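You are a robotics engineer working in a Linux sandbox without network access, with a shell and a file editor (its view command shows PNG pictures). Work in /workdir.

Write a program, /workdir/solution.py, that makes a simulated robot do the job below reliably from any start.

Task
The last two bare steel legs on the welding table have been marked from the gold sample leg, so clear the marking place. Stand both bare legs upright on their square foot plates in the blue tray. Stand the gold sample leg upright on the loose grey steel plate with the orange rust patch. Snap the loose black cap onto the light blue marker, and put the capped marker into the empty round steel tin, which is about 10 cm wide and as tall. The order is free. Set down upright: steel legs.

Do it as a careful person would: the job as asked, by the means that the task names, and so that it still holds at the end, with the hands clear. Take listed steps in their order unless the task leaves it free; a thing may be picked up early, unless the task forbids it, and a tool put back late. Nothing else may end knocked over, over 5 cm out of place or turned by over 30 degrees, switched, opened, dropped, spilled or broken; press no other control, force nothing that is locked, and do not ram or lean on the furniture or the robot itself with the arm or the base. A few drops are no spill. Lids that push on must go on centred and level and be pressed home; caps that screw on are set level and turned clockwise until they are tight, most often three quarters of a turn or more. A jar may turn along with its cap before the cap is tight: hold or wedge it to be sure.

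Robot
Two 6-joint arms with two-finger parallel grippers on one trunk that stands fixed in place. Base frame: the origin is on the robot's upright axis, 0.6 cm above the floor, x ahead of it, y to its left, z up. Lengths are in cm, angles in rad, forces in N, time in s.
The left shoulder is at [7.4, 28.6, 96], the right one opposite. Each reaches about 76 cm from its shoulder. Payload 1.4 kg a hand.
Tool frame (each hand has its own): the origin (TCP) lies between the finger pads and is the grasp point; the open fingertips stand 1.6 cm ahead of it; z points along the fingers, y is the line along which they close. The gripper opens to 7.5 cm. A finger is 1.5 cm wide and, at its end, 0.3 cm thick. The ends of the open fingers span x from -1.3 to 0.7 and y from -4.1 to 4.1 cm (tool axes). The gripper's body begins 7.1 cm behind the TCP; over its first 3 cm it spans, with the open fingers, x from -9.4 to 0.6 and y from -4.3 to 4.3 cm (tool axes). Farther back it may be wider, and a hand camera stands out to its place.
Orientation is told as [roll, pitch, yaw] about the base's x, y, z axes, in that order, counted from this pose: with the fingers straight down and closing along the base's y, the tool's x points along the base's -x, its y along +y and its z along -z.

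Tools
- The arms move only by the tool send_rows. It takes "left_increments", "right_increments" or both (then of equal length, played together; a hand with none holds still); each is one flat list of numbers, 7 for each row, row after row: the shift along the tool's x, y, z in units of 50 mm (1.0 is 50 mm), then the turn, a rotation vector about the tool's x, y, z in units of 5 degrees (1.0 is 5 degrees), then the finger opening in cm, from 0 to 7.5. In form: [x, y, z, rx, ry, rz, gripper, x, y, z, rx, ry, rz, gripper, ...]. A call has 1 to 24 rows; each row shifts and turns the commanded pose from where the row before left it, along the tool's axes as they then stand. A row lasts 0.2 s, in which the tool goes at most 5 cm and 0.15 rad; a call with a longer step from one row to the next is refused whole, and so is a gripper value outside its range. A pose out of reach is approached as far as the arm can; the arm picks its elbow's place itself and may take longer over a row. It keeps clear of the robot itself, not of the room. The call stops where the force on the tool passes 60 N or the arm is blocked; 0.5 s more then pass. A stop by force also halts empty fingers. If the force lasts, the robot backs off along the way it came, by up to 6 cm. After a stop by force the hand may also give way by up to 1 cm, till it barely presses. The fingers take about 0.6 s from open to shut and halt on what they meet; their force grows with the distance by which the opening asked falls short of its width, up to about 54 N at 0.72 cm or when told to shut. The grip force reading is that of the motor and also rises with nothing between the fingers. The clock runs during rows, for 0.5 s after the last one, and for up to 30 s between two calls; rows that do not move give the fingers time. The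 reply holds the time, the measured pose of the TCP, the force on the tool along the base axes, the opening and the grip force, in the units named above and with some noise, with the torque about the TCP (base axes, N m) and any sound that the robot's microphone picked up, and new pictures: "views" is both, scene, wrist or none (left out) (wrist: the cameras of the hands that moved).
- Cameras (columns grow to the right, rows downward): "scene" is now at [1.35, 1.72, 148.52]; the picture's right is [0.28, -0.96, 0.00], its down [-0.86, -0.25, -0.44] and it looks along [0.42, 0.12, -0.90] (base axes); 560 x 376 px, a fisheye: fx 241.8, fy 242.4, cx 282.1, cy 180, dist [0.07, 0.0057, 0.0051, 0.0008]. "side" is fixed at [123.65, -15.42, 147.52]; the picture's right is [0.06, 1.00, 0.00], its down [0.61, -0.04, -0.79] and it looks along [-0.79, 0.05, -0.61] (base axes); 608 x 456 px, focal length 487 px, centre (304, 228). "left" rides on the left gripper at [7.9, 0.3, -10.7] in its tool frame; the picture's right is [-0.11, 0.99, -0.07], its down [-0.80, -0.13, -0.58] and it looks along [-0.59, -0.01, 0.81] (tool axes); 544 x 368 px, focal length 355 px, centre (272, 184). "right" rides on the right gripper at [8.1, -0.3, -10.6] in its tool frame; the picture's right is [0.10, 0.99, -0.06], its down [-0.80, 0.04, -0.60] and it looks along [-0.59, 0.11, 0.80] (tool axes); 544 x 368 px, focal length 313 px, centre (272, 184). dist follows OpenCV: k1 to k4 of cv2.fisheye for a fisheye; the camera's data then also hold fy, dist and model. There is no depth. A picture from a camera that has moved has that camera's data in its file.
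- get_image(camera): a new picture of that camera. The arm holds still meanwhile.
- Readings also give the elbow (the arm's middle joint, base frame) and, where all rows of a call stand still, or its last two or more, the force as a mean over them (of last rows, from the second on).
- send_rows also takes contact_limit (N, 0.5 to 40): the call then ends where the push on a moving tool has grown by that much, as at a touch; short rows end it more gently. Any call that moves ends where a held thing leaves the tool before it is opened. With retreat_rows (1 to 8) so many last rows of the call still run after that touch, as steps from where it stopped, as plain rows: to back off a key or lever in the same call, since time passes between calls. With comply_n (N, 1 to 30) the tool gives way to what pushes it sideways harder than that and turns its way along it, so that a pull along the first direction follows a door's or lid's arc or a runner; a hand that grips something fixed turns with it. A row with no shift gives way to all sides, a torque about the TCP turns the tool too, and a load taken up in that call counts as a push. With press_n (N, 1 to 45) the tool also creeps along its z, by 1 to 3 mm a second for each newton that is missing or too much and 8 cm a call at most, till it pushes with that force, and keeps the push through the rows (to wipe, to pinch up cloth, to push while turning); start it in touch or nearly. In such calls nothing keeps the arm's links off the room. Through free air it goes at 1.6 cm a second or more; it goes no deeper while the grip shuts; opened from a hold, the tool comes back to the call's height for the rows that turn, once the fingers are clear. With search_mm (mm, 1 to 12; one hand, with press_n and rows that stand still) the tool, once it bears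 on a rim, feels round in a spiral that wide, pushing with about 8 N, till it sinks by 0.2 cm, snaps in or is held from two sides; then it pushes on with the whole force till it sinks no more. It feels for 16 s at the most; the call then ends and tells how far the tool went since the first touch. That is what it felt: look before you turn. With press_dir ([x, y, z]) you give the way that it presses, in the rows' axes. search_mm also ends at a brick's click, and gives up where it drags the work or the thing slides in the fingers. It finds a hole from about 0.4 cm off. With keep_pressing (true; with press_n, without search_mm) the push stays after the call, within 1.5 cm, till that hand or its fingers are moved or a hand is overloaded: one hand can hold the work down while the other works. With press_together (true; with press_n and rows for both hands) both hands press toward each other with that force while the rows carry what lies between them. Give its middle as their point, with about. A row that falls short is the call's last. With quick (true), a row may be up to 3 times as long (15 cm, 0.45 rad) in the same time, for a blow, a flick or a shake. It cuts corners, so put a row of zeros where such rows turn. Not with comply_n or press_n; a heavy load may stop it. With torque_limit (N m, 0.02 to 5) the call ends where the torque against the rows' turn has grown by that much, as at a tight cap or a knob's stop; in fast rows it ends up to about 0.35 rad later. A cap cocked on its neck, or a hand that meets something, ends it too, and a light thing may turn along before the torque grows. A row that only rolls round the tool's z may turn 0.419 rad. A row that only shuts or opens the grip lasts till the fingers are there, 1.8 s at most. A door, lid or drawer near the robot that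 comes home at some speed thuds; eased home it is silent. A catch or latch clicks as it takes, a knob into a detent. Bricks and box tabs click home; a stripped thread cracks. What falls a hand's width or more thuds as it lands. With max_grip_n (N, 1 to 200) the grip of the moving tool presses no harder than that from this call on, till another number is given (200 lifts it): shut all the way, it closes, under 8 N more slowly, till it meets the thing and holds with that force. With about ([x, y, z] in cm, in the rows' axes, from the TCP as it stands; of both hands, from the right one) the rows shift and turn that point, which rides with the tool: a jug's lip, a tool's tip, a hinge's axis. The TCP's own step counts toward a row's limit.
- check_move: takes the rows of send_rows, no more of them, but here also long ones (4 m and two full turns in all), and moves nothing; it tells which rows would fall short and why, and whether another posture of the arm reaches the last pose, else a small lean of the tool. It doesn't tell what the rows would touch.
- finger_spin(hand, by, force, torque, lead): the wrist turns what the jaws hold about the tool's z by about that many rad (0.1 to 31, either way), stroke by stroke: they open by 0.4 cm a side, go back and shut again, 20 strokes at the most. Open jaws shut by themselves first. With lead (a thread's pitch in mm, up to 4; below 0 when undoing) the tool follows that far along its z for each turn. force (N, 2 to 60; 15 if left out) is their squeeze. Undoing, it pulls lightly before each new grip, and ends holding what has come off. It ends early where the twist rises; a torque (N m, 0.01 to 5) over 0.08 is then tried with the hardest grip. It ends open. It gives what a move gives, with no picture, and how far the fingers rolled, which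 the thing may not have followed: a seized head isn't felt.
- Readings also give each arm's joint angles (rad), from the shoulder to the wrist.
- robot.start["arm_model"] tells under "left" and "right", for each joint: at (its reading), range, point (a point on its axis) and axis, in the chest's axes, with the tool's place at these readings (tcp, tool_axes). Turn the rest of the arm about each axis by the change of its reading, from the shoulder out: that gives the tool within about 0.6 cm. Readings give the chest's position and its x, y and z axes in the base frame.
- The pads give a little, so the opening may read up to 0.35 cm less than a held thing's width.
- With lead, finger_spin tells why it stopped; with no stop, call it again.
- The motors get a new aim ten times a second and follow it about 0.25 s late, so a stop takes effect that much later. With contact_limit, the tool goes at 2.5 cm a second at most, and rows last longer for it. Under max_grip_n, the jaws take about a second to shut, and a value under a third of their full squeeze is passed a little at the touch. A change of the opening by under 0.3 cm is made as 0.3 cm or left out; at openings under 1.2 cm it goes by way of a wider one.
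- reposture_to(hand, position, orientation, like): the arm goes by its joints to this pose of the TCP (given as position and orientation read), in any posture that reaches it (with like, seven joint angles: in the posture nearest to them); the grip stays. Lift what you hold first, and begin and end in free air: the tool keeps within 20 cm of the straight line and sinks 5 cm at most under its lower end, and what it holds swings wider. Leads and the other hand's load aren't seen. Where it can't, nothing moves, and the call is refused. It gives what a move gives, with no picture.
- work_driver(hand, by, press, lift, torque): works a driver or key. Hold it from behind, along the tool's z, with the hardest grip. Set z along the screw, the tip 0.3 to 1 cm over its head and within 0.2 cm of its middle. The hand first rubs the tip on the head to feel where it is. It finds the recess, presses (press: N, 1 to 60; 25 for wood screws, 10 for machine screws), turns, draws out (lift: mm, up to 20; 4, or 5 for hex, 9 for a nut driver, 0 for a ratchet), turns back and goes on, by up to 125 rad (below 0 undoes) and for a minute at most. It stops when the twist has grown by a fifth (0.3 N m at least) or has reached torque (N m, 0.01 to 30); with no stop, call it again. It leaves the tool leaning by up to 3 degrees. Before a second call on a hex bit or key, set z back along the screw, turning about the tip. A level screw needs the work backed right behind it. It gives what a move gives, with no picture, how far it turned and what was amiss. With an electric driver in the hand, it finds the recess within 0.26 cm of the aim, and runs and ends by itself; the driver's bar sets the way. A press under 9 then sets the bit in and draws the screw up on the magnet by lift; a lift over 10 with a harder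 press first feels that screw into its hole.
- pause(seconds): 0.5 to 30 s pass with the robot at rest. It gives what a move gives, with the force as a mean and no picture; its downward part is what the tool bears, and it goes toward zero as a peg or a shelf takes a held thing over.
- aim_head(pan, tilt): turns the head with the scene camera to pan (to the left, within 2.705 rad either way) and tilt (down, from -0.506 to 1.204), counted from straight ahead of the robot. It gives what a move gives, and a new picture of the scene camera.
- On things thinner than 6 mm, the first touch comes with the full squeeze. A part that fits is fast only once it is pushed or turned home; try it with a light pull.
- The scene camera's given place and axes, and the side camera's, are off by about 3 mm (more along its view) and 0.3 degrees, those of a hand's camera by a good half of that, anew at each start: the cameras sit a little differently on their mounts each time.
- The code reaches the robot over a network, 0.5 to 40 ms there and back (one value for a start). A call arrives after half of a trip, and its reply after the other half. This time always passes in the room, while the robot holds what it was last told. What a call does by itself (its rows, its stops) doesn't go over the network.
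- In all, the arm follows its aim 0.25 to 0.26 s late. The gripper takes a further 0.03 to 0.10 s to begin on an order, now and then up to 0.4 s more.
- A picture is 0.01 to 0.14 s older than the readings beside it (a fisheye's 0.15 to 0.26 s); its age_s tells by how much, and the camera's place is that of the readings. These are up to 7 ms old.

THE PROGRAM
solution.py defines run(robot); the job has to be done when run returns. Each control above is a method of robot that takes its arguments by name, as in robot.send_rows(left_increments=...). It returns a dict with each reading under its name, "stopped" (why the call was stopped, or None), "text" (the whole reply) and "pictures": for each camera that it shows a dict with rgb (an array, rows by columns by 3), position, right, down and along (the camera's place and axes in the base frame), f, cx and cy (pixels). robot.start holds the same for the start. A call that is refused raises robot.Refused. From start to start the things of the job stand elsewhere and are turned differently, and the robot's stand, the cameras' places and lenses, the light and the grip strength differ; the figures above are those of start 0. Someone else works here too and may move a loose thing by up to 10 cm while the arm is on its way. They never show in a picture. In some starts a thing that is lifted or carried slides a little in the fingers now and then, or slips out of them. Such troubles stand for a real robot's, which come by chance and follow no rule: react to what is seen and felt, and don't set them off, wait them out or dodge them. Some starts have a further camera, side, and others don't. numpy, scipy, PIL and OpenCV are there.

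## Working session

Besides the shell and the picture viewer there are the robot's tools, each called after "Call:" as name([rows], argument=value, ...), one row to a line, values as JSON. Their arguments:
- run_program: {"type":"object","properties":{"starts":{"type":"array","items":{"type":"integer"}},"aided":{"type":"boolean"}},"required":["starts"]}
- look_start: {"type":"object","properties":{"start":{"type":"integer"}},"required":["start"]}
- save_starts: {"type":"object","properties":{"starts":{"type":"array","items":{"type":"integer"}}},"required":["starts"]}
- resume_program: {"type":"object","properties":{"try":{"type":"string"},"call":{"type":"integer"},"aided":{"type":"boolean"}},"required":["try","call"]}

Start 0 reads:
time: 0.0
left_position: [27.05, 4.14, 100.66]
left_orientation: [0.0, -0.005, -0.003]
left_force: [0.0, -0.5, -0.5]
left_wrist_torque: [0.04, 0.0, -0.01]
left_finger_gap: 7.49
left_grip_force: 0.0
left_joint angles: [0.796, 0.36, 0.0, 1.292, 1.485, 1.576, 0.792]
left_elbow: [13.91, 21.92, 120.7]
right_position: [22.82, -49.7, 100.47]
right_orientation: [-0.014, 0.006, -0.007]
right_force: [0.0, -0.2, -1.0]
right_wrist_torque: [-0.02, 0.03, 0.0]
right_finger_gap: 7.49
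right_grip_force: 0.1
right_joint angles: [-0.742, 0.065, 0.0, 1.662, 1.408, 1.585, -0.735]
right_elbow: [8.69, -32.51, 122.28]
chest position: [0.01, 0.0, 96.02]
chest axes: [[1.0, 0.0, 0.0], [0.0, 1.0, 0.0], [0.0, 0.0, 1.0]]
head pan, tilt: [0.281, 1.117]
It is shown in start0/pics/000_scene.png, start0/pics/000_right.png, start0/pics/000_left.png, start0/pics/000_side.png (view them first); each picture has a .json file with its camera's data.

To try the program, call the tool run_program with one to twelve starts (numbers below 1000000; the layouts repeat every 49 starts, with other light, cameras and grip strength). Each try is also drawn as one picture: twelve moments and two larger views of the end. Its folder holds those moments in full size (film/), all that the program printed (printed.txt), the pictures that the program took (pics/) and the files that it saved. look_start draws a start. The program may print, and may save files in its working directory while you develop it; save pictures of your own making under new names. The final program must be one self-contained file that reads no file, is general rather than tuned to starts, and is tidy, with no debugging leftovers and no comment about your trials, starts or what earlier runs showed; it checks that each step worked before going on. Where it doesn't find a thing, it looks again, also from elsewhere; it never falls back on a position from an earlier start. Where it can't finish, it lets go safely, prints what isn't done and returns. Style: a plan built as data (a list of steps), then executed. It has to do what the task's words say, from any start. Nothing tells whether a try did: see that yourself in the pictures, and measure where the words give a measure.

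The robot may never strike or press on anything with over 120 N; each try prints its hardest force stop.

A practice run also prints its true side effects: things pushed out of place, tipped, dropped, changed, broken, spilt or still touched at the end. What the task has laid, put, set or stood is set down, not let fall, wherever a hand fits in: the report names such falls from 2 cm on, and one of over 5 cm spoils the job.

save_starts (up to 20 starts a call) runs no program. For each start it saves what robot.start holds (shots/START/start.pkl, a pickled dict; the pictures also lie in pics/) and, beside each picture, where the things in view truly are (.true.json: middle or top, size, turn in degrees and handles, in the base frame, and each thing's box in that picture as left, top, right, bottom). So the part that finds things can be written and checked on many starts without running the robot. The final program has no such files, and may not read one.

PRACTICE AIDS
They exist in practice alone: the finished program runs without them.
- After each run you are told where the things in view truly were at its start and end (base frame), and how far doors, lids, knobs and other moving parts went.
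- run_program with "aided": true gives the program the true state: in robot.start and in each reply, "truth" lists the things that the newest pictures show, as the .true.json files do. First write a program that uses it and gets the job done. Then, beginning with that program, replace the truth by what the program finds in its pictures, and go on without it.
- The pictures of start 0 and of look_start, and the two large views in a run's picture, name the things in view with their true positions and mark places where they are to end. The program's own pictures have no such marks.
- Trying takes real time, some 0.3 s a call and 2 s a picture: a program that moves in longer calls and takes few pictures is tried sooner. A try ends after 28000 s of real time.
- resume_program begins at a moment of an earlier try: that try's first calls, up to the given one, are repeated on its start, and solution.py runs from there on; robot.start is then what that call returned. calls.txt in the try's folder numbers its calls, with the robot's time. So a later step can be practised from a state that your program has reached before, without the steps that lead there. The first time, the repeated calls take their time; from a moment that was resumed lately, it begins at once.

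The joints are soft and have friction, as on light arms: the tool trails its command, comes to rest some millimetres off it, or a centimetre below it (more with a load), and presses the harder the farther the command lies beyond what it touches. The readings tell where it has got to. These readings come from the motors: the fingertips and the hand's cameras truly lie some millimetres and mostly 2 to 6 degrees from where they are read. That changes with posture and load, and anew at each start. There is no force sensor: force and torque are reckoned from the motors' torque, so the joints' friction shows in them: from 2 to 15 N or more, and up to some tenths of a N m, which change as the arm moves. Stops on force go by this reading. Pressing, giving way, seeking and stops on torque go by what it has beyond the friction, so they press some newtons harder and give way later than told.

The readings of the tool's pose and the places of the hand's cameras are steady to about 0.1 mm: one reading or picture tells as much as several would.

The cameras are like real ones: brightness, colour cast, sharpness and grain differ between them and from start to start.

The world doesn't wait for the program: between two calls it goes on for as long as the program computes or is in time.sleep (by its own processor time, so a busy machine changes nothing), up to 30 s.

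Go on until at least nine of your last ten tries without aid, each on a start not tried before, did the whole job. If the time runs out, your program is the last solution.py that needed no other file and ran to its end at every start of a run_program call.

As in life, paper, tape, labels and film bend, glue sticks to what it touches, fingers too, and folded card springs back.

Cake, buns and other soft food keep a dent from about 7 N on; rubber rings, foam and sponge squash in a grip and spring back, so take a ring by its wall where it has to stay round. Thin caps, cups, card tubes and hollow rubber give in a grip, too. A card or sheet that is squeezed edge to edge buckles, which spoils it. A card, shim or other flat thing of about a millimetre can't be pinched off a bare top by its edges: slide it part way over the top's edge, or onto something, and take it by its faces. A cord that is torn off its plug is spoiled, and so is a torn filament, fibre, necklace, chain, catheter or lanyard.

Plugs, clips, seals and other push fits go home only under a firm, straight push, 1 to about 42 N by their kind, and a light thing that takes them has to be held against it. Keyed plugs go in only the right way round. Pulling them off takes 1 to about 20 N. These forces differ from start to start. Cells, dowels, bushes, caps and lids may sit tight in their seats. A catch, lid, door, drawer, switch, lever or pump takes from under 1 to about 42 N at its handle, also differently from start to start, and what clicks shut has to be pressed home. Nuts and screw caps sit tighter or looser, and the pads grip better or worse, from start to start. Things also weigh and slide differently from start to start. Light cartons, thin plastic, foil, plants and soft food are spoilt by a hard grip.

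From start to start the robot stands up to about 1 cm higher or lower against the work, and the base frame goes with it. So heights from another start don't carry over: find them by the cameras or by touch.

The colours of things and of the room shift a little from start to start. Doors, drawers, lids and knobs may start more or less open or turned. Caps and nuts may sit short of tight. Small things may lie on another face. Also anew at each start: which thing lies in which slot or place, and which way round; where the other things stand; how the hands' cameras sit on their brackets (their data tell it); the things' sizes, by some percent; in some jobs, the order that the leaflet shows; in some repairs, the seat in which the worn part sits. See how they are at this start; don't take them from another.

```bash
cd /workdir; ls -laR . | head -60; nproc; free -g; python3 -c "import cv2, scipy, numpy; print(cv2.__version__, scipy.__version__, numpy.__version__)"; python3 --version; pip list 2>/dev/null | head -80
```

```text
.:
total 16
drwxr-xr-x  4 agent agent 4096 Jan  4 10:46 .
drwxr-xr-x 22 root  root  4096 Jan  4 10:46 ..
drwxr-xr-x  2 agent agent 4096 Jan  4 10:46 pics
drwxr-xr-x  3 agent agent 4096 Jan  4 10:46 start0

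./pics:
total 8
drwxr-xr-x 2 agent agent 4096 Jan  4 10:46 .
drwxr-xr-x 4 agent agent 4096 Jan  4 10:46 ..

./start0:
total 12
drwxr-xr-x 3 agent agent 4096 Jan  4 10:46 .
drwxr-xr-x 4 agent agent 4096 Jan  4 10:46 ..
drwxr-xr-x 2 agent agent 4096 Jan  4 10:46 pics

./start0/pics:
total 1396
drwxr-xr-x 2 agent agent   4096 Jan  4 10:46 .
drwxr-xr-x 3 agent agent   4096 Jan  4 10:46 ..
-rw-r--r-- 1 agent agent    195 Jan  1  1970 000_left.json
-rw-r--r-- 1 agent agent 265907 Jan  1  1970 000_left.png
-rw-r--r-- 1 agent agent    196 Jan  1  1970 000_right.json
-rw-r--r-- 1 agent agent 305281 Jan  1  1970 000_right.png
-rw-r--r-- 1 agent agent    266 Jan  1  1970 000_scene.json
-rw-r--r-- 1 agent agent 376162 Jan  1  1970 000_scene.png
-rw-r--r-- 1 agent agent    197 Jan  1  1970 000_side.json
-rw-r--r-- 1 agent agent 452446 Jan  1  1970 000_side.png
2
               total        used        free      shared  buff/cache   available
Mem:               3           0           3           0           0           3
Swap:              0           0           0
4.12.0 1.16.1 2.3.5
Python 3.13.15
```

View /workdir/start0/pics/000_scene.png

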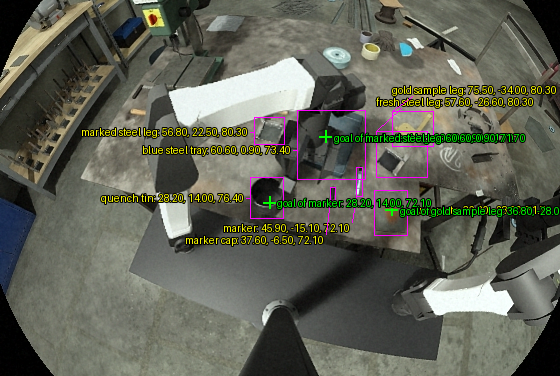

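View /workdir/start0/pics/000_right.png

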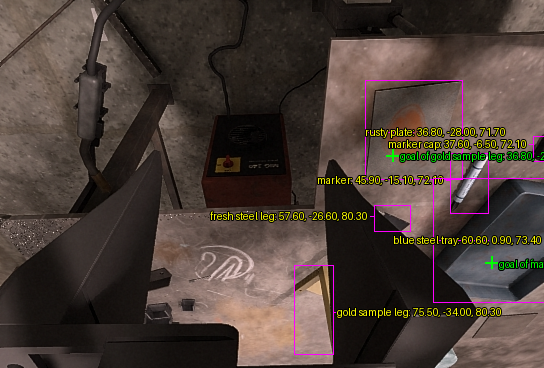

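View /workdir/start0/pics/000_left.png

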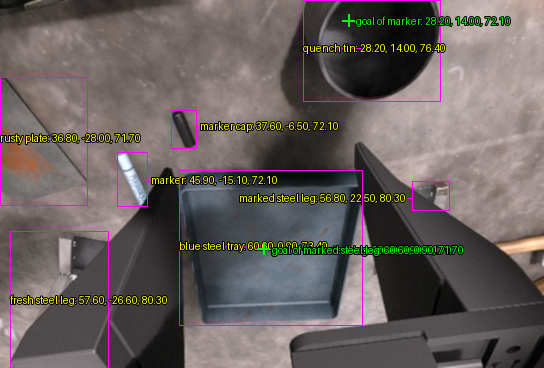

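View /workdir/start0/pics/000_side.png

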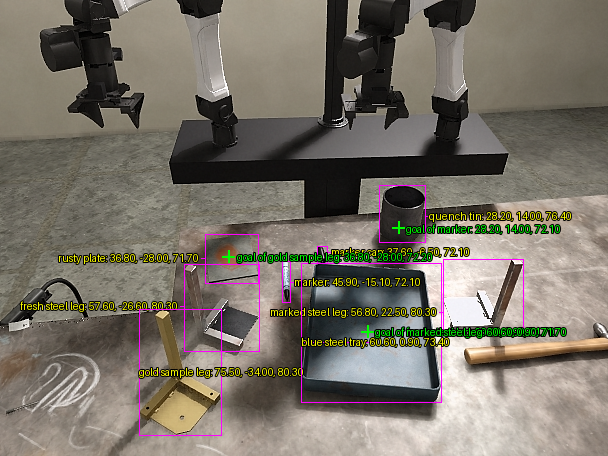

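Call:
save_starts(starts=[0,1,2,3,4,5,6,7,8,9,10,11,12,13,14,15,16,17,18,19])

```text
shots/0: start.pkl, pics/000_scene.true.json, pics/000_right.true.json, pics/000_left.true.json, pics/000_side.true.json
shots/1: start.pkl, pics/000_scene.true.json, pics/000_right.true.json, pics/000_left.true.json, pics/000_side.true.json
shots/2: start.pkl, pics/000_scene.true.json, pics/000_right.true.json, pics/000_left.true.json, pics/000_side.true.json
shots/3: start.pkl, pics/000_scene.true.json, pics/000_right.true.json, pics/000_left.true.json, pics/000_side.true.json
shots/4: start.pkl, pics/000_scene.true.json, pics/000_right.true.json, pics/000_left.true.json, pics/000_side.true.json
shots/5: start.pkl, pics/000_scene.true.json, pics/000_right.true.json, pics/000_left.true.json, pics/000_side.true.json
shots/6: start.pkl, pics/000_scene.true.json, pics/000_right.true.json, pics/000_left.true.json, pics/000_side.true.json
shots/7: start.pkl, pics/000_scene.true.json, pics/000_right.true.json, pics/000_left.true.json, pics/000_side.true.json
shots/8: start.pkl, pics/000_scene.true.json, pics/000_right.true.json, pics/000_left.true.json, pics/000_side.true.json
shots/9: start.pkl, pics/000_scene.true.json, pics/000_right.true.json, pics/000_left.true.json, pics/000_side.true.json
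shots/10: start.pkl, pics/000_scene.true.json, pics/000_right.true.json, pics/000_left.true.json, pics/000_side.true.json
shots/11: start.pkl, pics/000_scene.true.json, pics/000_right.true.json, pics/000_left.true.json, pics/000_side.true.json
shots/12: start.pkl, pics/000_scene.true.json, pics/000_right.true.json, pics/000_left.true.json, pics/000_side.true.json
shots/13: start.pkl, pics/000_scene.true.json, pics/000_right.true.json, pics/000_left.true.json, pics/000_side.true.json
shots/14: start.pkl, pics/000_scene.true.json, pics/000_right.true.json, pics/000_left.true.json, pics/000_side.true.json
shots/15: start.pkl, pics/000_scene.true.json, pics/000_right.true.json, pics/000_left.true.json, pics/000_side.true.json
shots/16: start.pkl, pics/000_scene.true.json, pics/000_right.true.json, pics/000_left.true.json, pics/000_side.true.json
shots/17: start.pkl, pics/000_scene.true.json, pics/000_right.true.json, pics/000_left.true.json, pics/000_side.true.json
shots/18: start.pkl, pics/000_scene.true.json, pics/000_right.true.json, pics/000_left.true.json, pics/000_side.true.json
shots/19: start.pkl, pics/000_scene.true.json, pics/000_right.true.json, pics/000_left.true.json, pics/000_side.true.json
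```

```bash
cd /workdir; cat start0/pics/*.json; ls -R shots | head -40; cat shots/0/pics/*scene.true.json
```

```text
{"position": [19.16, 4.41, 111.29], "right": [0.1161, 0.991, 0.0663], "down": [0.7981, -0.1328, 0.5878], "along": [0.5912, -0.0153, -0.8063], "f": 354.6, "cx": 272.0, "cy": 184.0, "age_s": 0.028}{"position": [14.73, -49.72, 111.07], "right": [-0.0919, 0.9947, 0.0474], "down": [0.8049, 0.0461, 0.5916], "along": [0.5862, 0.0926, -0.8049], "f": 312.9, "cx": 272.0, "cy": 184.0, "age_s": 0.05}{"position": [1.35, 1.72, 148.52], "right": [0.2776, -0.9607, 0.0], "down": [-0.8632, -0.2494, -0.439], "along": [0.4218, 0.1219, -0.8985], "f": 241.8, "cx": 282.1, "cy": 180.0, "fy": 242.4, "dist": [0.07, 0.0057, 0.0051, 0.0008], "model": "fisheye", "age_s": 0.184}{"position": [123.65, -15.42, 147.52], "right": [0.0579, 0.9983, 0.0], "down": [0.6124, -0.0355, -0.7897], "along": [-0.7884, 0.0457, -0.6135], "f": 487.1, "cx": 304.0, "cy": 228.0, "age_s": 0.048}shots:
0
1
10
11
12
13
14
15
16
17
18
19
2
3
4
5
6
7
8
9

shots/0:
pics
start.pkl

shots/0/pics:
000_left.json
000_left.png
000_left.true.json
000_right.json
000_right.png
000_right.true.json
000_scene.json
000_scene.png
000_scene.true.json
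000_side.json
000_side.png
000_side.true.json

{"time_s": 0.0, "things": [{"name": "fresh steel leg", "centre": [57.6, -26.6, 80.3], "size": [9.6, 9.6, 17.8], "yaw": 63.0, "tilt": 0, "foot_top_z": [71.4, 89.2], "box": [376, 131, 427, 177]}, {"name": "blue steel tray", "top": [60.6, 0.9, 71.7], "size": [27.0, 21.0], "yaw": 171.0}, {"name": "marked steel leg", "centre": [56.8, 22.5, 80.3], "size": [9.6, 9.6, 17.8], "yaw": 179.0, "tilt": 0, "foot_top_z": [71.4, 89.2], "box": [254, 117, 284, 144]}, {"name": "gold sample leg", "centre": [75.5, -34.0, 80.3], "size": [9.6, 9.6, 17.8], "yaw": -34.0, "tilt": 0, "foot_top_z": [71.4, 89.2], "box": [392, 111, 433, 146]}, {"name": "rusty plate", "centre": [36.8, -28.0, 71.7], "size": [15.0, 11.0, 0.5], "yaw": 10.0, "tilt": 0, "foot_top_z": [71.4, 71.9], "box": [374, 190, 407, 235]}, {"name": "marker", "centre": [45.9, -15.1, 72.1], "size": [1.3, 1.3, 12.6], "yaw": -89.0, "tilt": 90, "foot_top_z": [71.3, 72.9], "box": [356, 167, 362, 196]}, {"name": "quench tin", "centre": [28.2, 14.0, 76.4], "size": [10.0, 10.0, 10.0], "yaw": 45.0, "tilt": 0, "foot_top_z": [71.4, 81.4], "box": [250, 177, 283, 218]}, {"name": "marker cap", "centre": [37.6, -6.5, 72.1], "size": [1.7, 1.5, 4.6], "yaw": -86.0, "tilt": 90, "foot_top_z": [71.1, 73.1], "box": [330, 187, 335, 200]}, {"name": "blue steel tray", "centre": [60.6, 0.9, 73.4], "size": [30.0, 24.0, 4.0], "yaw": 171.0, "tilt": 0, "foot_top_z": [71.4, 75.4], "box": [297, 110, 365, 179]}]}
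```

Call:
save_starts(starts=[20,21,22,23,24,25,26,27,28,29,30,31,32,33,34,35,36,37,38,39])

```text
shots/20: start.pkl, pics/000_scene.true.json, pics/000_right.true.json, pics/000_left.true.json, pics/000_side.true.json
shots/21: start.pkl, pics/000_scene.true.json, pics/000_right.true.json, pics/000_left.true.json, pics/000_side.true.json
shots/22: start.pkl, pics/000_scene.true.json, pics/000_right.true.json, pics/000_left.true.json, pics/000_side.true.json
shots/23: start.pkl, pics/000_scene.true.json, pics/000_right.true.json, pics/000_left.true.json, pics/000_side.true.json
shots/24: start.pkl, pics/000_scene.true.json, pics/000_right.true.json, pics/000_left.true.json, pics/000_side.true.json
shots/25: start.pkl, pics/000_scene.true.json, pics/000_right.true.json, pics/000_left.true.json, pics/000_side.true.json
shots/26: start.pkl, pics/000_scene.true.json, pics/000_right.true.json, pics/000_left.true.json, pics/000_side.true.json
shots/27: start.pkl, pics/000_scene.true.json, pics/000_right.true.json, pics/000_left.true.json, pics/000_side.true.json
shots/28: start.pkl, pics/000_scene.true.json, pics/000_right.true.json, pics/000_left.true.json, pics/000_side.true.json
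shots/29: start.pkl, pics/000_scene.true.json, pics/000_right.true.json, pics/000_left.true.json, pics/000_side.true.json
shots/30: start.pkl, pics/000_scene.true.json, pics/000_right.true.json, pics/000_left.true.json, pics/000_side.true.json
shots/31: start.pkl, pics/000_scene.true.json, pics/000_right.true.json, pics/000_left.true.json, pics/000_side.true.json
shots/32: start.pkl, pics/000_scene.true.json, pics/000_right.true.json, pics/000_left.true.json, pics/000_side.true.json
shots/33: start.pkl, pics/000_scene.true.json, pics/000_right.true.json, pics/000_left.true.json, pics/000_side.true.json
shots/34: start.pkl, pics/000_scene.true.json, pics/000_right.true.json, pics/000_left.true.json, pics/000_side.true.json
shots/35: start.pkl, pics/000_scene.true.json, pics/000_right.true.json, pics/000_left.true.json, pics/000_side.true.json
shots/36: start.pkl, pics/000_scene.true.json, pics/000_right.true.json, pics/000_left.true.json, pics/000_side.true.json
shots/37: start.pkl, pics/000_scene.true.json, pics/000_right.true.json, pics/000_left.true.json, pics/000_side.true.json
shots/38: start.pkl, pics/000_scene.true.json, pics/000_right.true.json, pics/000_left.true.json, pics/000_side.true.json
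shots/39: start.pkl, pics/000_scene.true.json, pics/000_right.true.json, pics/000_left.true.json, pics/000_side.true.json
```

```bash
cd /workdir; python3 -c "
import pickle,pprint
d=pickle.load(open('shots/0/start.pkl','rb'))
for k,v in d.items():
    if k=='pictures':
        for c,p in v.items(): print(c,{a:(b if a!='rgb' else b.shape) for a,b in p.items()})
    else: print(k,':'); pprint.pprint(v,width=200)
"
```

```text
stopped :
None
text :
('time: 0.0\n'
 'left_position: [27.05, 4.14, 100.66]\n'
 'left_orientation: [0.0, -0.005, -0.003]\n'
 'left_force: [0.0, -0.5, -0.5]\n'
 'left_wrist_torque: [0.04, 0.0, -0.01]\n'
 'left_finger_gap: 7.49\n'
 'left_grip_force: 0.0\n'
 'left_joint angles: [0.796, 0.36, 0.0, 1.292, 1.485, 1.576, 0.792]\n'
 'left_elbow: [13.91, 21.92, 120.7]\n'
 'right_position: [22.82, -49.7, 100.47]\n'
 'right_orientation: [-0.014, 0.006, -0.007]\n'
 'right_force: [0.0, -0.2, -1.0]\n'
 'right_wrist_torque: [-0.02, 0.03, 0.0]\n'
 'right_finger_gap: 7.49\n'
 'right_grip_force: 0.1\n'
 'right_joint angles: [-0.742, 0.065, 0.0, 1.662, 1.408, 1.585, -0.735]\n'
 'right_elbow: [8.69, -32.51, 122.28]\n'
 'chest position: [0.01, 0.0, 96.02]\n'
 'chest axes: [[1.0, 0.0, 0.0], [0.0, 1.0, 0.0], [0.0, 0.0, 1.0]]\n'
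 'head pan, tilt: [0.281, 1.117]')
time :
0.0
left_position :
[27.05, 4.14, 100.66]
left_orientation :
[0.0, -0.005, -0.003]
left_force :
[0.0, -0.5, -0.5]
left_wrist_torque :
[0.04, 0.0, -0.01]
left_finger_gap :
7.49
left_grip_force :
0.0
left_joint angles :
[0.796, 0.36, 0.0, 1.292, 1.485, 1.576, 0.792]
left_elbow :
[13.91, 21.92, 120.7]
right_position :
[22.82, -49.7, 100.47]
right_orientation :
[-0.014, 0.006, -0.007]
right_force :
[0.0, -0.2, -1.0]
right_wrist_torque :
[-0.02, 0.03, 0.0]
right_finger_gap :
7.49
right_grip_force :
0.1
right_joint angles :
[-0.742, 0.065, 0.0, 1.662, 1.408, 1.585, -0.735]
right_elbow :
[8.69, -32.51, 122.28]
chest position :
[0.01, 0.0, 96.02]
chest axes :
[[1.0, 0.0, 0.0], [0.0, 1.0, 0.0], [0.0, 0.0, 1.0]]
head pan, tilt :
[0.281, 1.117]
scene {'position': array([  1.35,   1.72, 148.52]), 'right': array([ 0.2776, -0.9607,  0.    ]), 'down': array([-0.8632, -0.2494, -0.439 ]), 'along': array([ 0.4218,  0.1219, -0.8985]), 'f': 241.8, 'cx': 282.1, 'cy': 180.0, 'fy': 242.4, 'dist': array([0.07  , 0.0057, 0.0051, 0.0008]), 'model': 'fisheye', 'age_s': 0.184, 'rgb': (376, 560, 3)}
right {'position': array([ 14.73, -49.72, 111.07]), 'right': array([-0.0919,  0.9947,  0.0474]), 'down': array([0.8049, 0.0461, 0.5916]), 'along': array([ 0.5862,  0.0926, -0.8049]), 'f': 312.9, 'cx': 272.0, 'cy': 184.0, 'age_s': 0.05, 'rgb': (368, 544, 3)}
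left {'position': array([ 19.16,   4.41, 111.29]), 'right': array([0.1161, 0.991 , 0.0663]), 'down': array([ 0.7981, -0.1328,  0.5878]), 'along': array([ 0.5912, -0.0153, -0.8063]), 'f': 354.6, 'cx': 272.0, 'cy': 184.0, 'age_s': 0.028, 'rgb': (368, 544, 3)}
side {'position': array([123.65, -15.42, 147.52]), 'right': array([0.0579, 0.9983, 0.    ]), 'down': array([ 0.6124, -0.0355, -0.7897]), 'along': array([-0.7884,  0.0457, -0.6135]), 'f': 487.1, 'cx': 304.0, 'cy': 228.0, 'age_s': 0.048, 'rgb': (456, 608, 3)}
arm_model :
{'left': {'at': [0.79587, 0.35954, 0.0, 1.29242, 1.48562, 1.57533, 0.79308],
          'axis': [[0.0, 0.0, -1.0], [0.7145, 0.6996, 0.0], [0.0, 0.0, 0.0], [0.7145, 0.6996, 0.0], [0.7145, 0.6996, 0.0], [0.6996, -0.7145, 0.004], [-0.006, -0.0003, 1.0]],
          'point': [[6.0, 30.0, -4.09], [7.4, 28.57, 0.0], [7.4, 28.57, 0.0], [13.89, 21.93, 24.71], [31.32, 4.14, 28.71], [34.11, 1.3, 21.32], [31.36, 4.12, 17.78]],
          'range': [[-2.58309, 3.01942], [-1.53589, 2.05949], [0.0, 0.0], [0.03491, 3.05433], [-1.53589, 1.53589], [0.03491, 3.10669], [-2.05949, 2.05949]],
          'slides': [False, False, False, False, False, False, False],
          'tcp': [27.04, 4.14, 4.65],
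          'tool_axes': [[-1.0, 0.0028, -0.006], [0.0028, 1.0, 0.0003], [0.006, 0.0003, -1.0]]},
 'right': {'at': [-0.74142, 0.0644, 0.0, 1.66225, 1.409, 1.58406, -0.73409],
           'axis': [[0.0, 0.0, 1.0], [0.6753, 0.7375, 0.0], [0.0, 0.0, 0.0], [0.6753, 0.7375, 0.0], [0.6753, 0.7375, 0.0], [-0.7375, 0.6753, -0.006], [-0.0046, -0.0139, -0.9999]],
           'point': [[6.0, -30.0, -4.09], [7.48, -31.35, 0.0], [7.48, -31.35, 0.0], [8.73, -32.5, 26.35], [27.27, -49.47, 28.47], [30.21, -52.17, 21.09], [27.28, -49.55, 17.54]],
           'range': [[-2.58309, 3.01942], [-1.53589, 2.05949], [0.0, 0.0], [0.03491, 3.05433], [-1.53589, 1.53589], [0.03491, 3.10669], [-2.05949, 2.05949]],
           'slides': [False, False, False, False, False, False, False],
           'tcp': [22.82, -49.7, 4.46],
           'tool_axes': [[-1.0, 0.0073, 0.0045], [0.0073, 0.9999, -0.0139], [-0.0046, -0.0139, -0.9999]]}}
```

Call:
save_starts(starts=[40,41,42,43,44,45,46,47,48,49,50,98])

```text
shots/40: start.pkl, pics/000_scene.true.json, pics/000_right.true.json, pics/000_left.true.json, pics/000_side.true.json
shots/41: start.pkl, pics/000_scene.true.json, pics/000_right.true.json, pics/000_left.true.json, pics/000_side.true.json
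shots/42: start.pkl, pics/000_scene.true.json, pics/000_right.true.json, pics/000_left.true.json, pics/000_side.true.json
shots/43: start.pkl, pics/000_scene.true.json, pics/000_right.true.json, pics/000_left.true.json, pics/000_side.true.json
shots/44: start.pkl, pics/000_scene.true.json, pics/000_right.true.json, pics/000_left.true.json, pics/000_side.true.json
shots/45: start.pkl, pics/000_scene.true.json, pics/000_right.true.json, pics/000_left.true.json, pics/000_side.true.json
shots/46: start.pkl, pics/000_scene.true.json, pics/000_right.true.json, pics/000_left.true.json, pics/000_side.true.json
shots/47: start.pkl, pics/000_scene.true.json, pics/000_right.true.json, pics/000_left.true.json, pics/000_side.true.json
shots/48: start.pkl, pics/000_scene.true.json, pics/000_right.true.json, pics/000_left.true.json, pics/000_side.true.json
shots/49: start.pkl, pics/000_scene.true.json, pics/000_right.true.json, pics/000_left.true.json, pics/000_side.true.json
shots/50: start.pkl, pics/000_scene.true.json, pics/000_right.true.json, pics/000_left.true.json, pics/000_side.true.json
shots/98: start.pkl, pics/000_scene.true.json, pics/000_right.true.json, pics/000_left.true.json, pics/000_side.true.json
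```

```bash
cd /workdir; mkdir -p dev tmp; cat > dev/truth.py <<'E'
import json,glob,pickle
def truth(s):
    T={}
    for f in glob.glob(f'/workdir/shots/{s}/pics/*.true.json'):
        for t in json.load(open(f))['things']:
            n=t['name']+(' top' if 'top' in t else '')
            T[n]=t
    return T
def start(s): return pickle.load(open(f'/workdir/shots/{s}/start.pkl','rb'))
E
python3 -c "
import sys; sys.path.insert(0,'dev')
from truth import *
import os
S=sorted(int(x) for x in os.listdir('shots'))
names=set()
for s in S: names|=set(truth(s))
for n in sorted(names):
    print(n)
    for s in S:
        t=truth(s).get(n)
        if t and (s<12 or s>48): print('  ',s,t.get('centre',t.get('top')),t['size'],t['yaw'],t.get('tilt'),t.get('foot_top_z'))
"
python3 -c "
import cv2,numpy as np
for c in ['side','scene']:
    im=[cv2.imread(f'shots/{s}/pics/000_{c}.png') for s in range(1,10)]
    cv2.imwrite(f'tmp/m_{c}.jpg',np.vstack([np.hstack(im[i*3:i*3+3]) for i in range(3)]),[1,92])
"
```

```text
blue steel tray
   0 [60.6, 0.9, 73.4] [30.0, 24.0, 4.0] 171.0 0 [71.4, 75.4]
   98 [60.6, 0.9, 73.4] [30.0, 24.0, 4.0] 171.0 0 [71.4, 75.4]
blue steel tray top
   0 [60.6, 0.9, 71.7] [27.0, 21.0] 171.0 None None
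   1 [62.2, 0.4, 71.4] [27.0, 21.0] 6.0 None None
   2 [67.6, -3.3, 72.4] [27.0, 21.0] -90.0 None None
   3 [73.6, -1.8, 73.2] [27.0, 21.0] 118.0 None None
   4 [69.7, 3.8, 73.2] [27.0, 21.0] 93.0 None None
   5 [71.9, -0.1, 72.9] [27.0, 21.0] 170.0 None None
   6 [76.2, 0.3, 71.9] [27.0, 21.0] 161.0 None None
   7 [72.4, -3.1, 72.8] [27.0, 21.0] -162.0 None None
   8 [73.2, -0.7, 71.6] [27.0, 21.0] 173.0 None None
   9 [70.5, 15.6, 72.9] [27.0, 21.0] 82.0 None None
   10 [69.1, 2.2, 71.5] [27.0, 21.0] -174.0 None None
   11 [55.1, -50.1, 72.2] [27.0, 21.0] -136.0 None None
   49 [60.6, 0.9, 71.7] [27.0, 21.0] 171.0 None None
   50 [62.2, 0.4, 71.4] [27.0, 21.0] 6.0 None None
   98 [60.6, 0.9, 71.7] [27.0, 21.0] 171.0 None None
electrode stub
fresh steel leg
   0 [57.6, -26.6, 80.3] [9.6, 9.6, 17.8] 63.0 0 [71.4, 89.2]
   1 [52.6, -33.2, 80.1] [9.6, 9.6, 17.8] -69.0 0 [71.2, 89.0]
   2 [51.8, -31.6, 81.0] [9.6, 9.6, 17.8] -105.0 0 [72.1, 89.9]
   3 [62.1, -25.8, 81.8] [9.6, 9.6, 17.8] 20.0 0 [72.9, 90.7]
   4 [57.0, -33.6, 81.9] [9.6, 9.6, 17.8] -83.0 0 [73.0, 90.8]
   5 [43.3, -22.3, 81.5] [9.6, 9.6, 17.8] -168.0 0 [72.6, 90.4]
   6 [62.4, -31.3, 80.5] [9.6, 9.6, 17.8] -162.0 0 [71.6, 89.4]
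   7 [64.4, -29.7, 81.5] [9.6, 9.6, 17.8] -99.0 0 [72.6, 90.4]
   8 [59.4, -20.6, 80.2] [9.6, 9.6, 17.8] -16.0 0 [71.3, 89.1]
   9 [61.1, -15.2, 81.6] [9.6, 9.6, 17.8] -17.0 0 [72.7, 90.5]
   10 [55.6, -28.4, 80.2] [9.6, 9.6, 17.8] -167.0 0 [71.3, 89.1]
   11 [27.2, -58.4, 80.8] [9.6, 9.6, 17.8] -125.0 0 [71.9, 89.7]
   49 [57.6, -26.6, 80.3] [9.6, 9.6, 17.8] 63.0 0 [71.4, 89.2]
   50 [52.6, -33.2, 80.1] [9.6, 9.6, 17.8] -69.0 0 [71.2, 89.0]
   98 [57.6, -26.6, 80.3] [9.6, 9.6, 17.8] 63.0 0 [71.4, 89.2]
gold sample leg
   0 [75.5, -34.0, 80.3] [9.6, 9.6, 17.8] -34.0 0 [71.4, 89.2]
   1 [69.4, -32.4, 80.1] [9.6, 9.6, 17.8] 107.0 0 [71.2, 89.0]
   2 [70.4, -25.3, 81.0] [9.6, 9.6, 17.8] 2.0 0 [72.1, 89.9]
   3 [74.1, -32.1, 81.8] [9.6, 9.6, 17.8] -108.0 0 [72.9, 90.7]
   4 [70.4, -31.7, 81.9] [9.6, 9.6, 17.8] -53.0 0 [73.0, 90.8]
   5 [79.4, -26.9, 81.5] [9.6, 9.6, 17.8] -11.0 0 [72.6, 90.5]
   6 [76.7, -26.5, 80.5] [9.6, 9.6, 17.8] -12.0 0 [71.6, 89.4]
   7 [79.3, -30.7, 81.5] [9.6, 9.6, 17.8] -92.0 0 [72.6, 90.4]
   8 [74.2, -25.8, 80.2] [9.6, 9.6, 17.8] 27.0 0 [71.3, 89.1]
   9 [80.0, -16.5, 81.6] [9.6, 9.6, 17.8] -76.0 0 [72.7, 90.5]
   10 [72.2, -19.0, 80.2] [9.6, 9.6, 17.8] 174.0 0 [71.3, 89.1]
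   11 [34.9, -83.4, 80.8] [9.6, 9.6, 17.8] -127.0 0 [71.9, 89.7]
   49 [75.5, -34.0, 80.3] [9.6, 9.6, 17.8] -34.0 0 [71.4, 89.2]
   50 [69.4, -32.4, 80.1] [9.6, 9.6, 17.8] 107.0 0 [71.2, 89.0]
   98 [75.5, -34.0, 80.3] [9.6, 9.6, 17.8] -34.0 0 [71.4, 89.2]
marked steel leg
   0 [56.8, 22.5, 80.3] [9.6, 9.6, 17.8] 179.0 0 [71.4, 89.2]
   1 [40.9, 36.7, 80.1] [9.6, 9.6, 17.8] 93.0 0 [71.2, 89.0]
   2 [52.3, 37.5, 81.0] [9.6, 9.6, 17.8] 53.0 0 [72.1, 89.9]
   3 [54.4, 34.8, 81.8] [9.6, 9.6, 17.8] 76.0 0 [72.9, 90.7]
   4 [39.8, 33.7, 81.9] [9.6, 9.6, 17.8] 111.0 0 [73.0, 90.8]
   5 [59.6, 29.7, 81.5] [9.6, 9.6, 17.8] -57.0 0 [72.6, 90.4]
   6 [61.9, 25.9, 80.5] [9.6, 9.6, 17.8] 67.0 0 [71.6, 89.4]
   7 [62.7, 38.9, 81.5] [9.6, 9.6, 17.8] 46.0 0 [72.6, 90.4]
   8 [55.0, 36.6, 80.2] [9.6, 9.6, 17.8] 118.0 0 [71.3, 89.1]
   9 [53.6, 42.8, 81.6] [9.6, 9.6, 17.8] -52.0 0 [72.7, 90.5]
   10 [51.7, 38.1, 80.2] [9.6, 9.6, 17.8] 50.0 0 [71.3, 89.1]
   11 [74.3, -20.7, 80.8] [9.6, 9.6, 17.8] -32.0 0 [71.9, 89.7]
   49 [56.8, 22.5, 80.3] [9.6, 9.6, 17.8] 179.0 0 [71.4, 89.2]
   50 [40.9, 36.7, 80.1] [9.6, 9.6, 17.8] 93.0 0 [71.2, 89.0]
   98 [56.8, 22.5, 80.3] [9.6, 9.6, 17.8] 179.0 0 [71.4, 89.2]
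marker
   0 [45.9, -15.1, 72.1] [1.3, 1.3, 12.6] -89.0 90 [71.3, 72.9]
   1 [38.5, -12.5, 71.8] [1.3, 1.3, 12.6] -80.0 90 [71.0, 72.6]
   2 [38.5, -6.2, 72.8] [1.3, 1.3, 12.6] -105.0 90 [72.0, 73.6]
   3 [43.4, 0.0, 73.6] [1.3, 1.3, 12.6] -75.0 90 [72.7, 74.4]
   4 [43.0, -11.2, 73.6] [1.3, 1.3, 12.6] -95.0 90 [72.8, 74.4]
   5 [45.2, -7.7, 73.3] [1.3, 1.3, 12.6] -107.0 90 [72.5, 74.1]
   6 [46.7, -4.4, 72.3] [1.3, 1.3, 12.6] -86.0 90 [71.5, 73.1]
   7 [47.3, -11.2, 73.2] [1.3, 1.3, 12.6] -73.0 90 [72.4, 74.0]
   8 [42.5, -6.4, 72.0] [1.3, 1.3, 12.6] -69.0 90 [71.2, 72.8]
   9 [45.3, 8.3, 73.3] [1.3, 1.3, 12.6] -73.0 90 [72.5, 74.1]
   10 [46.5, -4.6, 71.9] [1.3, 1.3, 12.6] -94.0 90 [71.1, 72.7]
   11 [26.2, -37.4, 72.6] [1.3, 1.3, 12.6] -132.0 90 [71.7, 73.4]
   49 [45.9, -15.1, 72.1] [1.3, 1.3, 12.6] -89.0 90 [71.3, 72.9]
   50 [38.5, -12.5, 71.8] [1.3, 1.3, 12.6] -80.0 90 [71.0, 72.6]
   98 [45.9, -15.1, 72.1] [1.3, 1.3, 12.6] -89.0 90 [71.3, 72.9]
marker cap
   0 [37.6, -6.5, 72.1] [1.7, 1.5, 4.6] -86.0 90 [71.1, 73.1]
   1 [30.1, -5.7, 71.9] [1.7, 1.5, 4.6] -83.0 90 [70.9, 72.9]
   2 [32.5, 0.3, 72.8] [1.7, 1.5, 4.6] -94.0 90 [71.8, 73.8]
   3 [35.7, 5.5, 73.6] [1.7, 1.5, 4.6] -91.0 90 [72.6, 74.6]
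   4 [33.6, -1.0, 73.7] [1.7, 1.5, 4.6] -85.0 90 [72.7, 74.7]
   5 [36.5, 1.7, 73.4] [1.7, 1.5, 4.6] -91.0 90 [72.4, 74.4]
   6 [38.6, 1.7, 72.3] [1.7, 1.5, 4.6] -84.0 90 [71.3, 73.3]
   7 [40.7, -4.8, 73.3] [1.7, 1.5, 4.6] -88.0 90 [72.3, 74.3]
   8 [36.0, 0.0, 72.0] [1.7, 1.5, 4.6] -88.0 90 [71.0, 73.0]
   9 [34.9, 13.7, 73.4] [1.7, 1.5, 4.6] -84.0 90 [72.4, 74.4]
   10 [38.0, 2.9, 72.0] [1.7, 1.5, 4.6] -88.0 90 [71.0, 73.0]
   11 [29.3, -24.1, 72.6] [1.7, 1.5, 4.6] -142.0 90 [71.6, 73.6]
   49 [37.6, -6.5, 72.1] [1.7, 1.5, 4.6] -86.0 90 [71.1, 73.1]
   50 [30.1, -5.7, 71.9] [1.7, 1.5, 4.6] -83.0 90 [70.9, 72.9]
   98 [37.6, -6.5, 72.1] [1.7, 1.5, 4.6] -86.0 90 [71.1, 73.1]
quench tin
   0 [28.2, 14.0, 76.4] [10.0, 10.0, 10.0] 45.0 0 [71.4, 81.4]
   1 [36.2, 17.9, 76.2] [10.0, 10.0, 10.0] 14.0 0 [71.2, 81.2]
   2 [27.0, 13.7, 77.1] [10.0, 10.0, 10.0] 128.0 0 [72.1, 82.1]
   3 [27.0, 15.8, 77.9] [10.0, 10.0, 10.0] -28.0 0 [72.9, 82.9]
   4 [24.9, 20.4, 78.0] [10.0, 10.0, 10.0] -111.0 0 [73.0, 83.0]
   5 [35.6, 12.7, 77.6] [10.0, 10.0, 10.0] 74.0 0 [72.6, 82.6]
   6 [40.8, 22.5, 76.6] [10.0, 10.0, 10.0] -15.0 0 [71.6, 81.6]
   7 [44.3, 17.3, 77.6] [10.0, 10.0, 10.0] 115.0 0 [72.6, 82.6]
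   8 [37.3, 22.0, 76.3] [10.0, 10.0, 10.0] 142.0 0 [71.3, 81.3]
   9 [25.1, 21.3, 77.7] [10.0, 10.0, 10.0] -76.0 0 [72.7, 82.7]
   10 [39.0, 25.9, 76.3] [10.0, 10.0, 10.0] -2.0 0 [71.3, 81.3]
   11 [37.6, -11.1, 76.9] [10.0, 10.0, 10.0] 14.0 0 [71.9, 81.9]
   49 [28.2, 14.0, 76.4] [10.0, 10.0, 10.0] 45.0 0 [71.4, 81.4]
   50 [36.2, 17.9, 76.2] [10.0, 10.0, 10.0] 14.0 0 [71.2, 81.2]
   98 [28.2, 14.0, 76.4] [10.0, 10.0, 10.0] 45.0 0 [71.4, 81.4]
rusty plate
   0 [36.8, -28.0, 71.7] [15.0, 11.0, 0.5] 10.0 0 [71.4, 71.9]
   1 [25.1, -34.7, 71.4] [15.0, 11.0, 0.5] 95.0 0 [71.2, 71.7]
   2 [30.1, -22.2, 72.4] [15.0, 11.0, 0.5] 60.0 0 [72.1, 72.6]
   3 [36.1, -17.0, 73.2] [15.0, 11.0, 0.5] -42.0 0 [72.9, 73.4]
   4 [40.1, -21.9, 73.2] [15.0, 11.0, 0.5] -157.0 0 [73.0, 73.5]
   5 [27.6, -23.6, 72.9] [15.0, 11.0, 0.5] 12.0 0 [72.6, 73.1]
   6 [43.9, -23.8, 71.9] [15.0, 11.0, 0.5] -165.0 0 [71.6, 72.1]
   7 [46.0, -29.9, 72.8] [15.0, 11.0, 0.5] 115.0 0 [72.6, 73.1]
   8 [27.9, -19.9, 71.6] [15.0, 11.0, 0.5] 83.0 0 [71.3, 71.8]
   9 [41.1, -10.9, 72.9] [15.0, 11.0, 0.5] 164.0 0 [72.7, 73.2]
   10 [28.3, -22.5, 71.5] [15.0, 11.0, 0.5] -52.0 0 [71.3, 71.8]
   11 [14.0, -49.8, 72.2] [15.0, 11.0, 0.5] 47.0 0 [71.9, 72.4]
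   49 [36.8, -28.0, 71.7] [15.0, 11.0, 0.5] 10.0 0 [71.4, 71.9]
   50 [25.1, -34.7, 71.4] [15.0, 11.0, 0.5] 95.0 0 [71.2, 71.7]
   98 [36.8, -28.0, 71.7] [15.0, 11.0, 0.5] 10.0 0 [71.4, 71.9]
slotted angle iron
tape scrapTraceback (most recent call last):
  File "<string>", line 12, in <module>
    if t and (s<12 or s>48): print('  ',s,t.get('centre',t.get('top')),t['size'],t['yaw'],t.get('tilt'),t.get('foot_top_z'))
                                                                       ~^^^^^^^^
KeyError: 'size'
```

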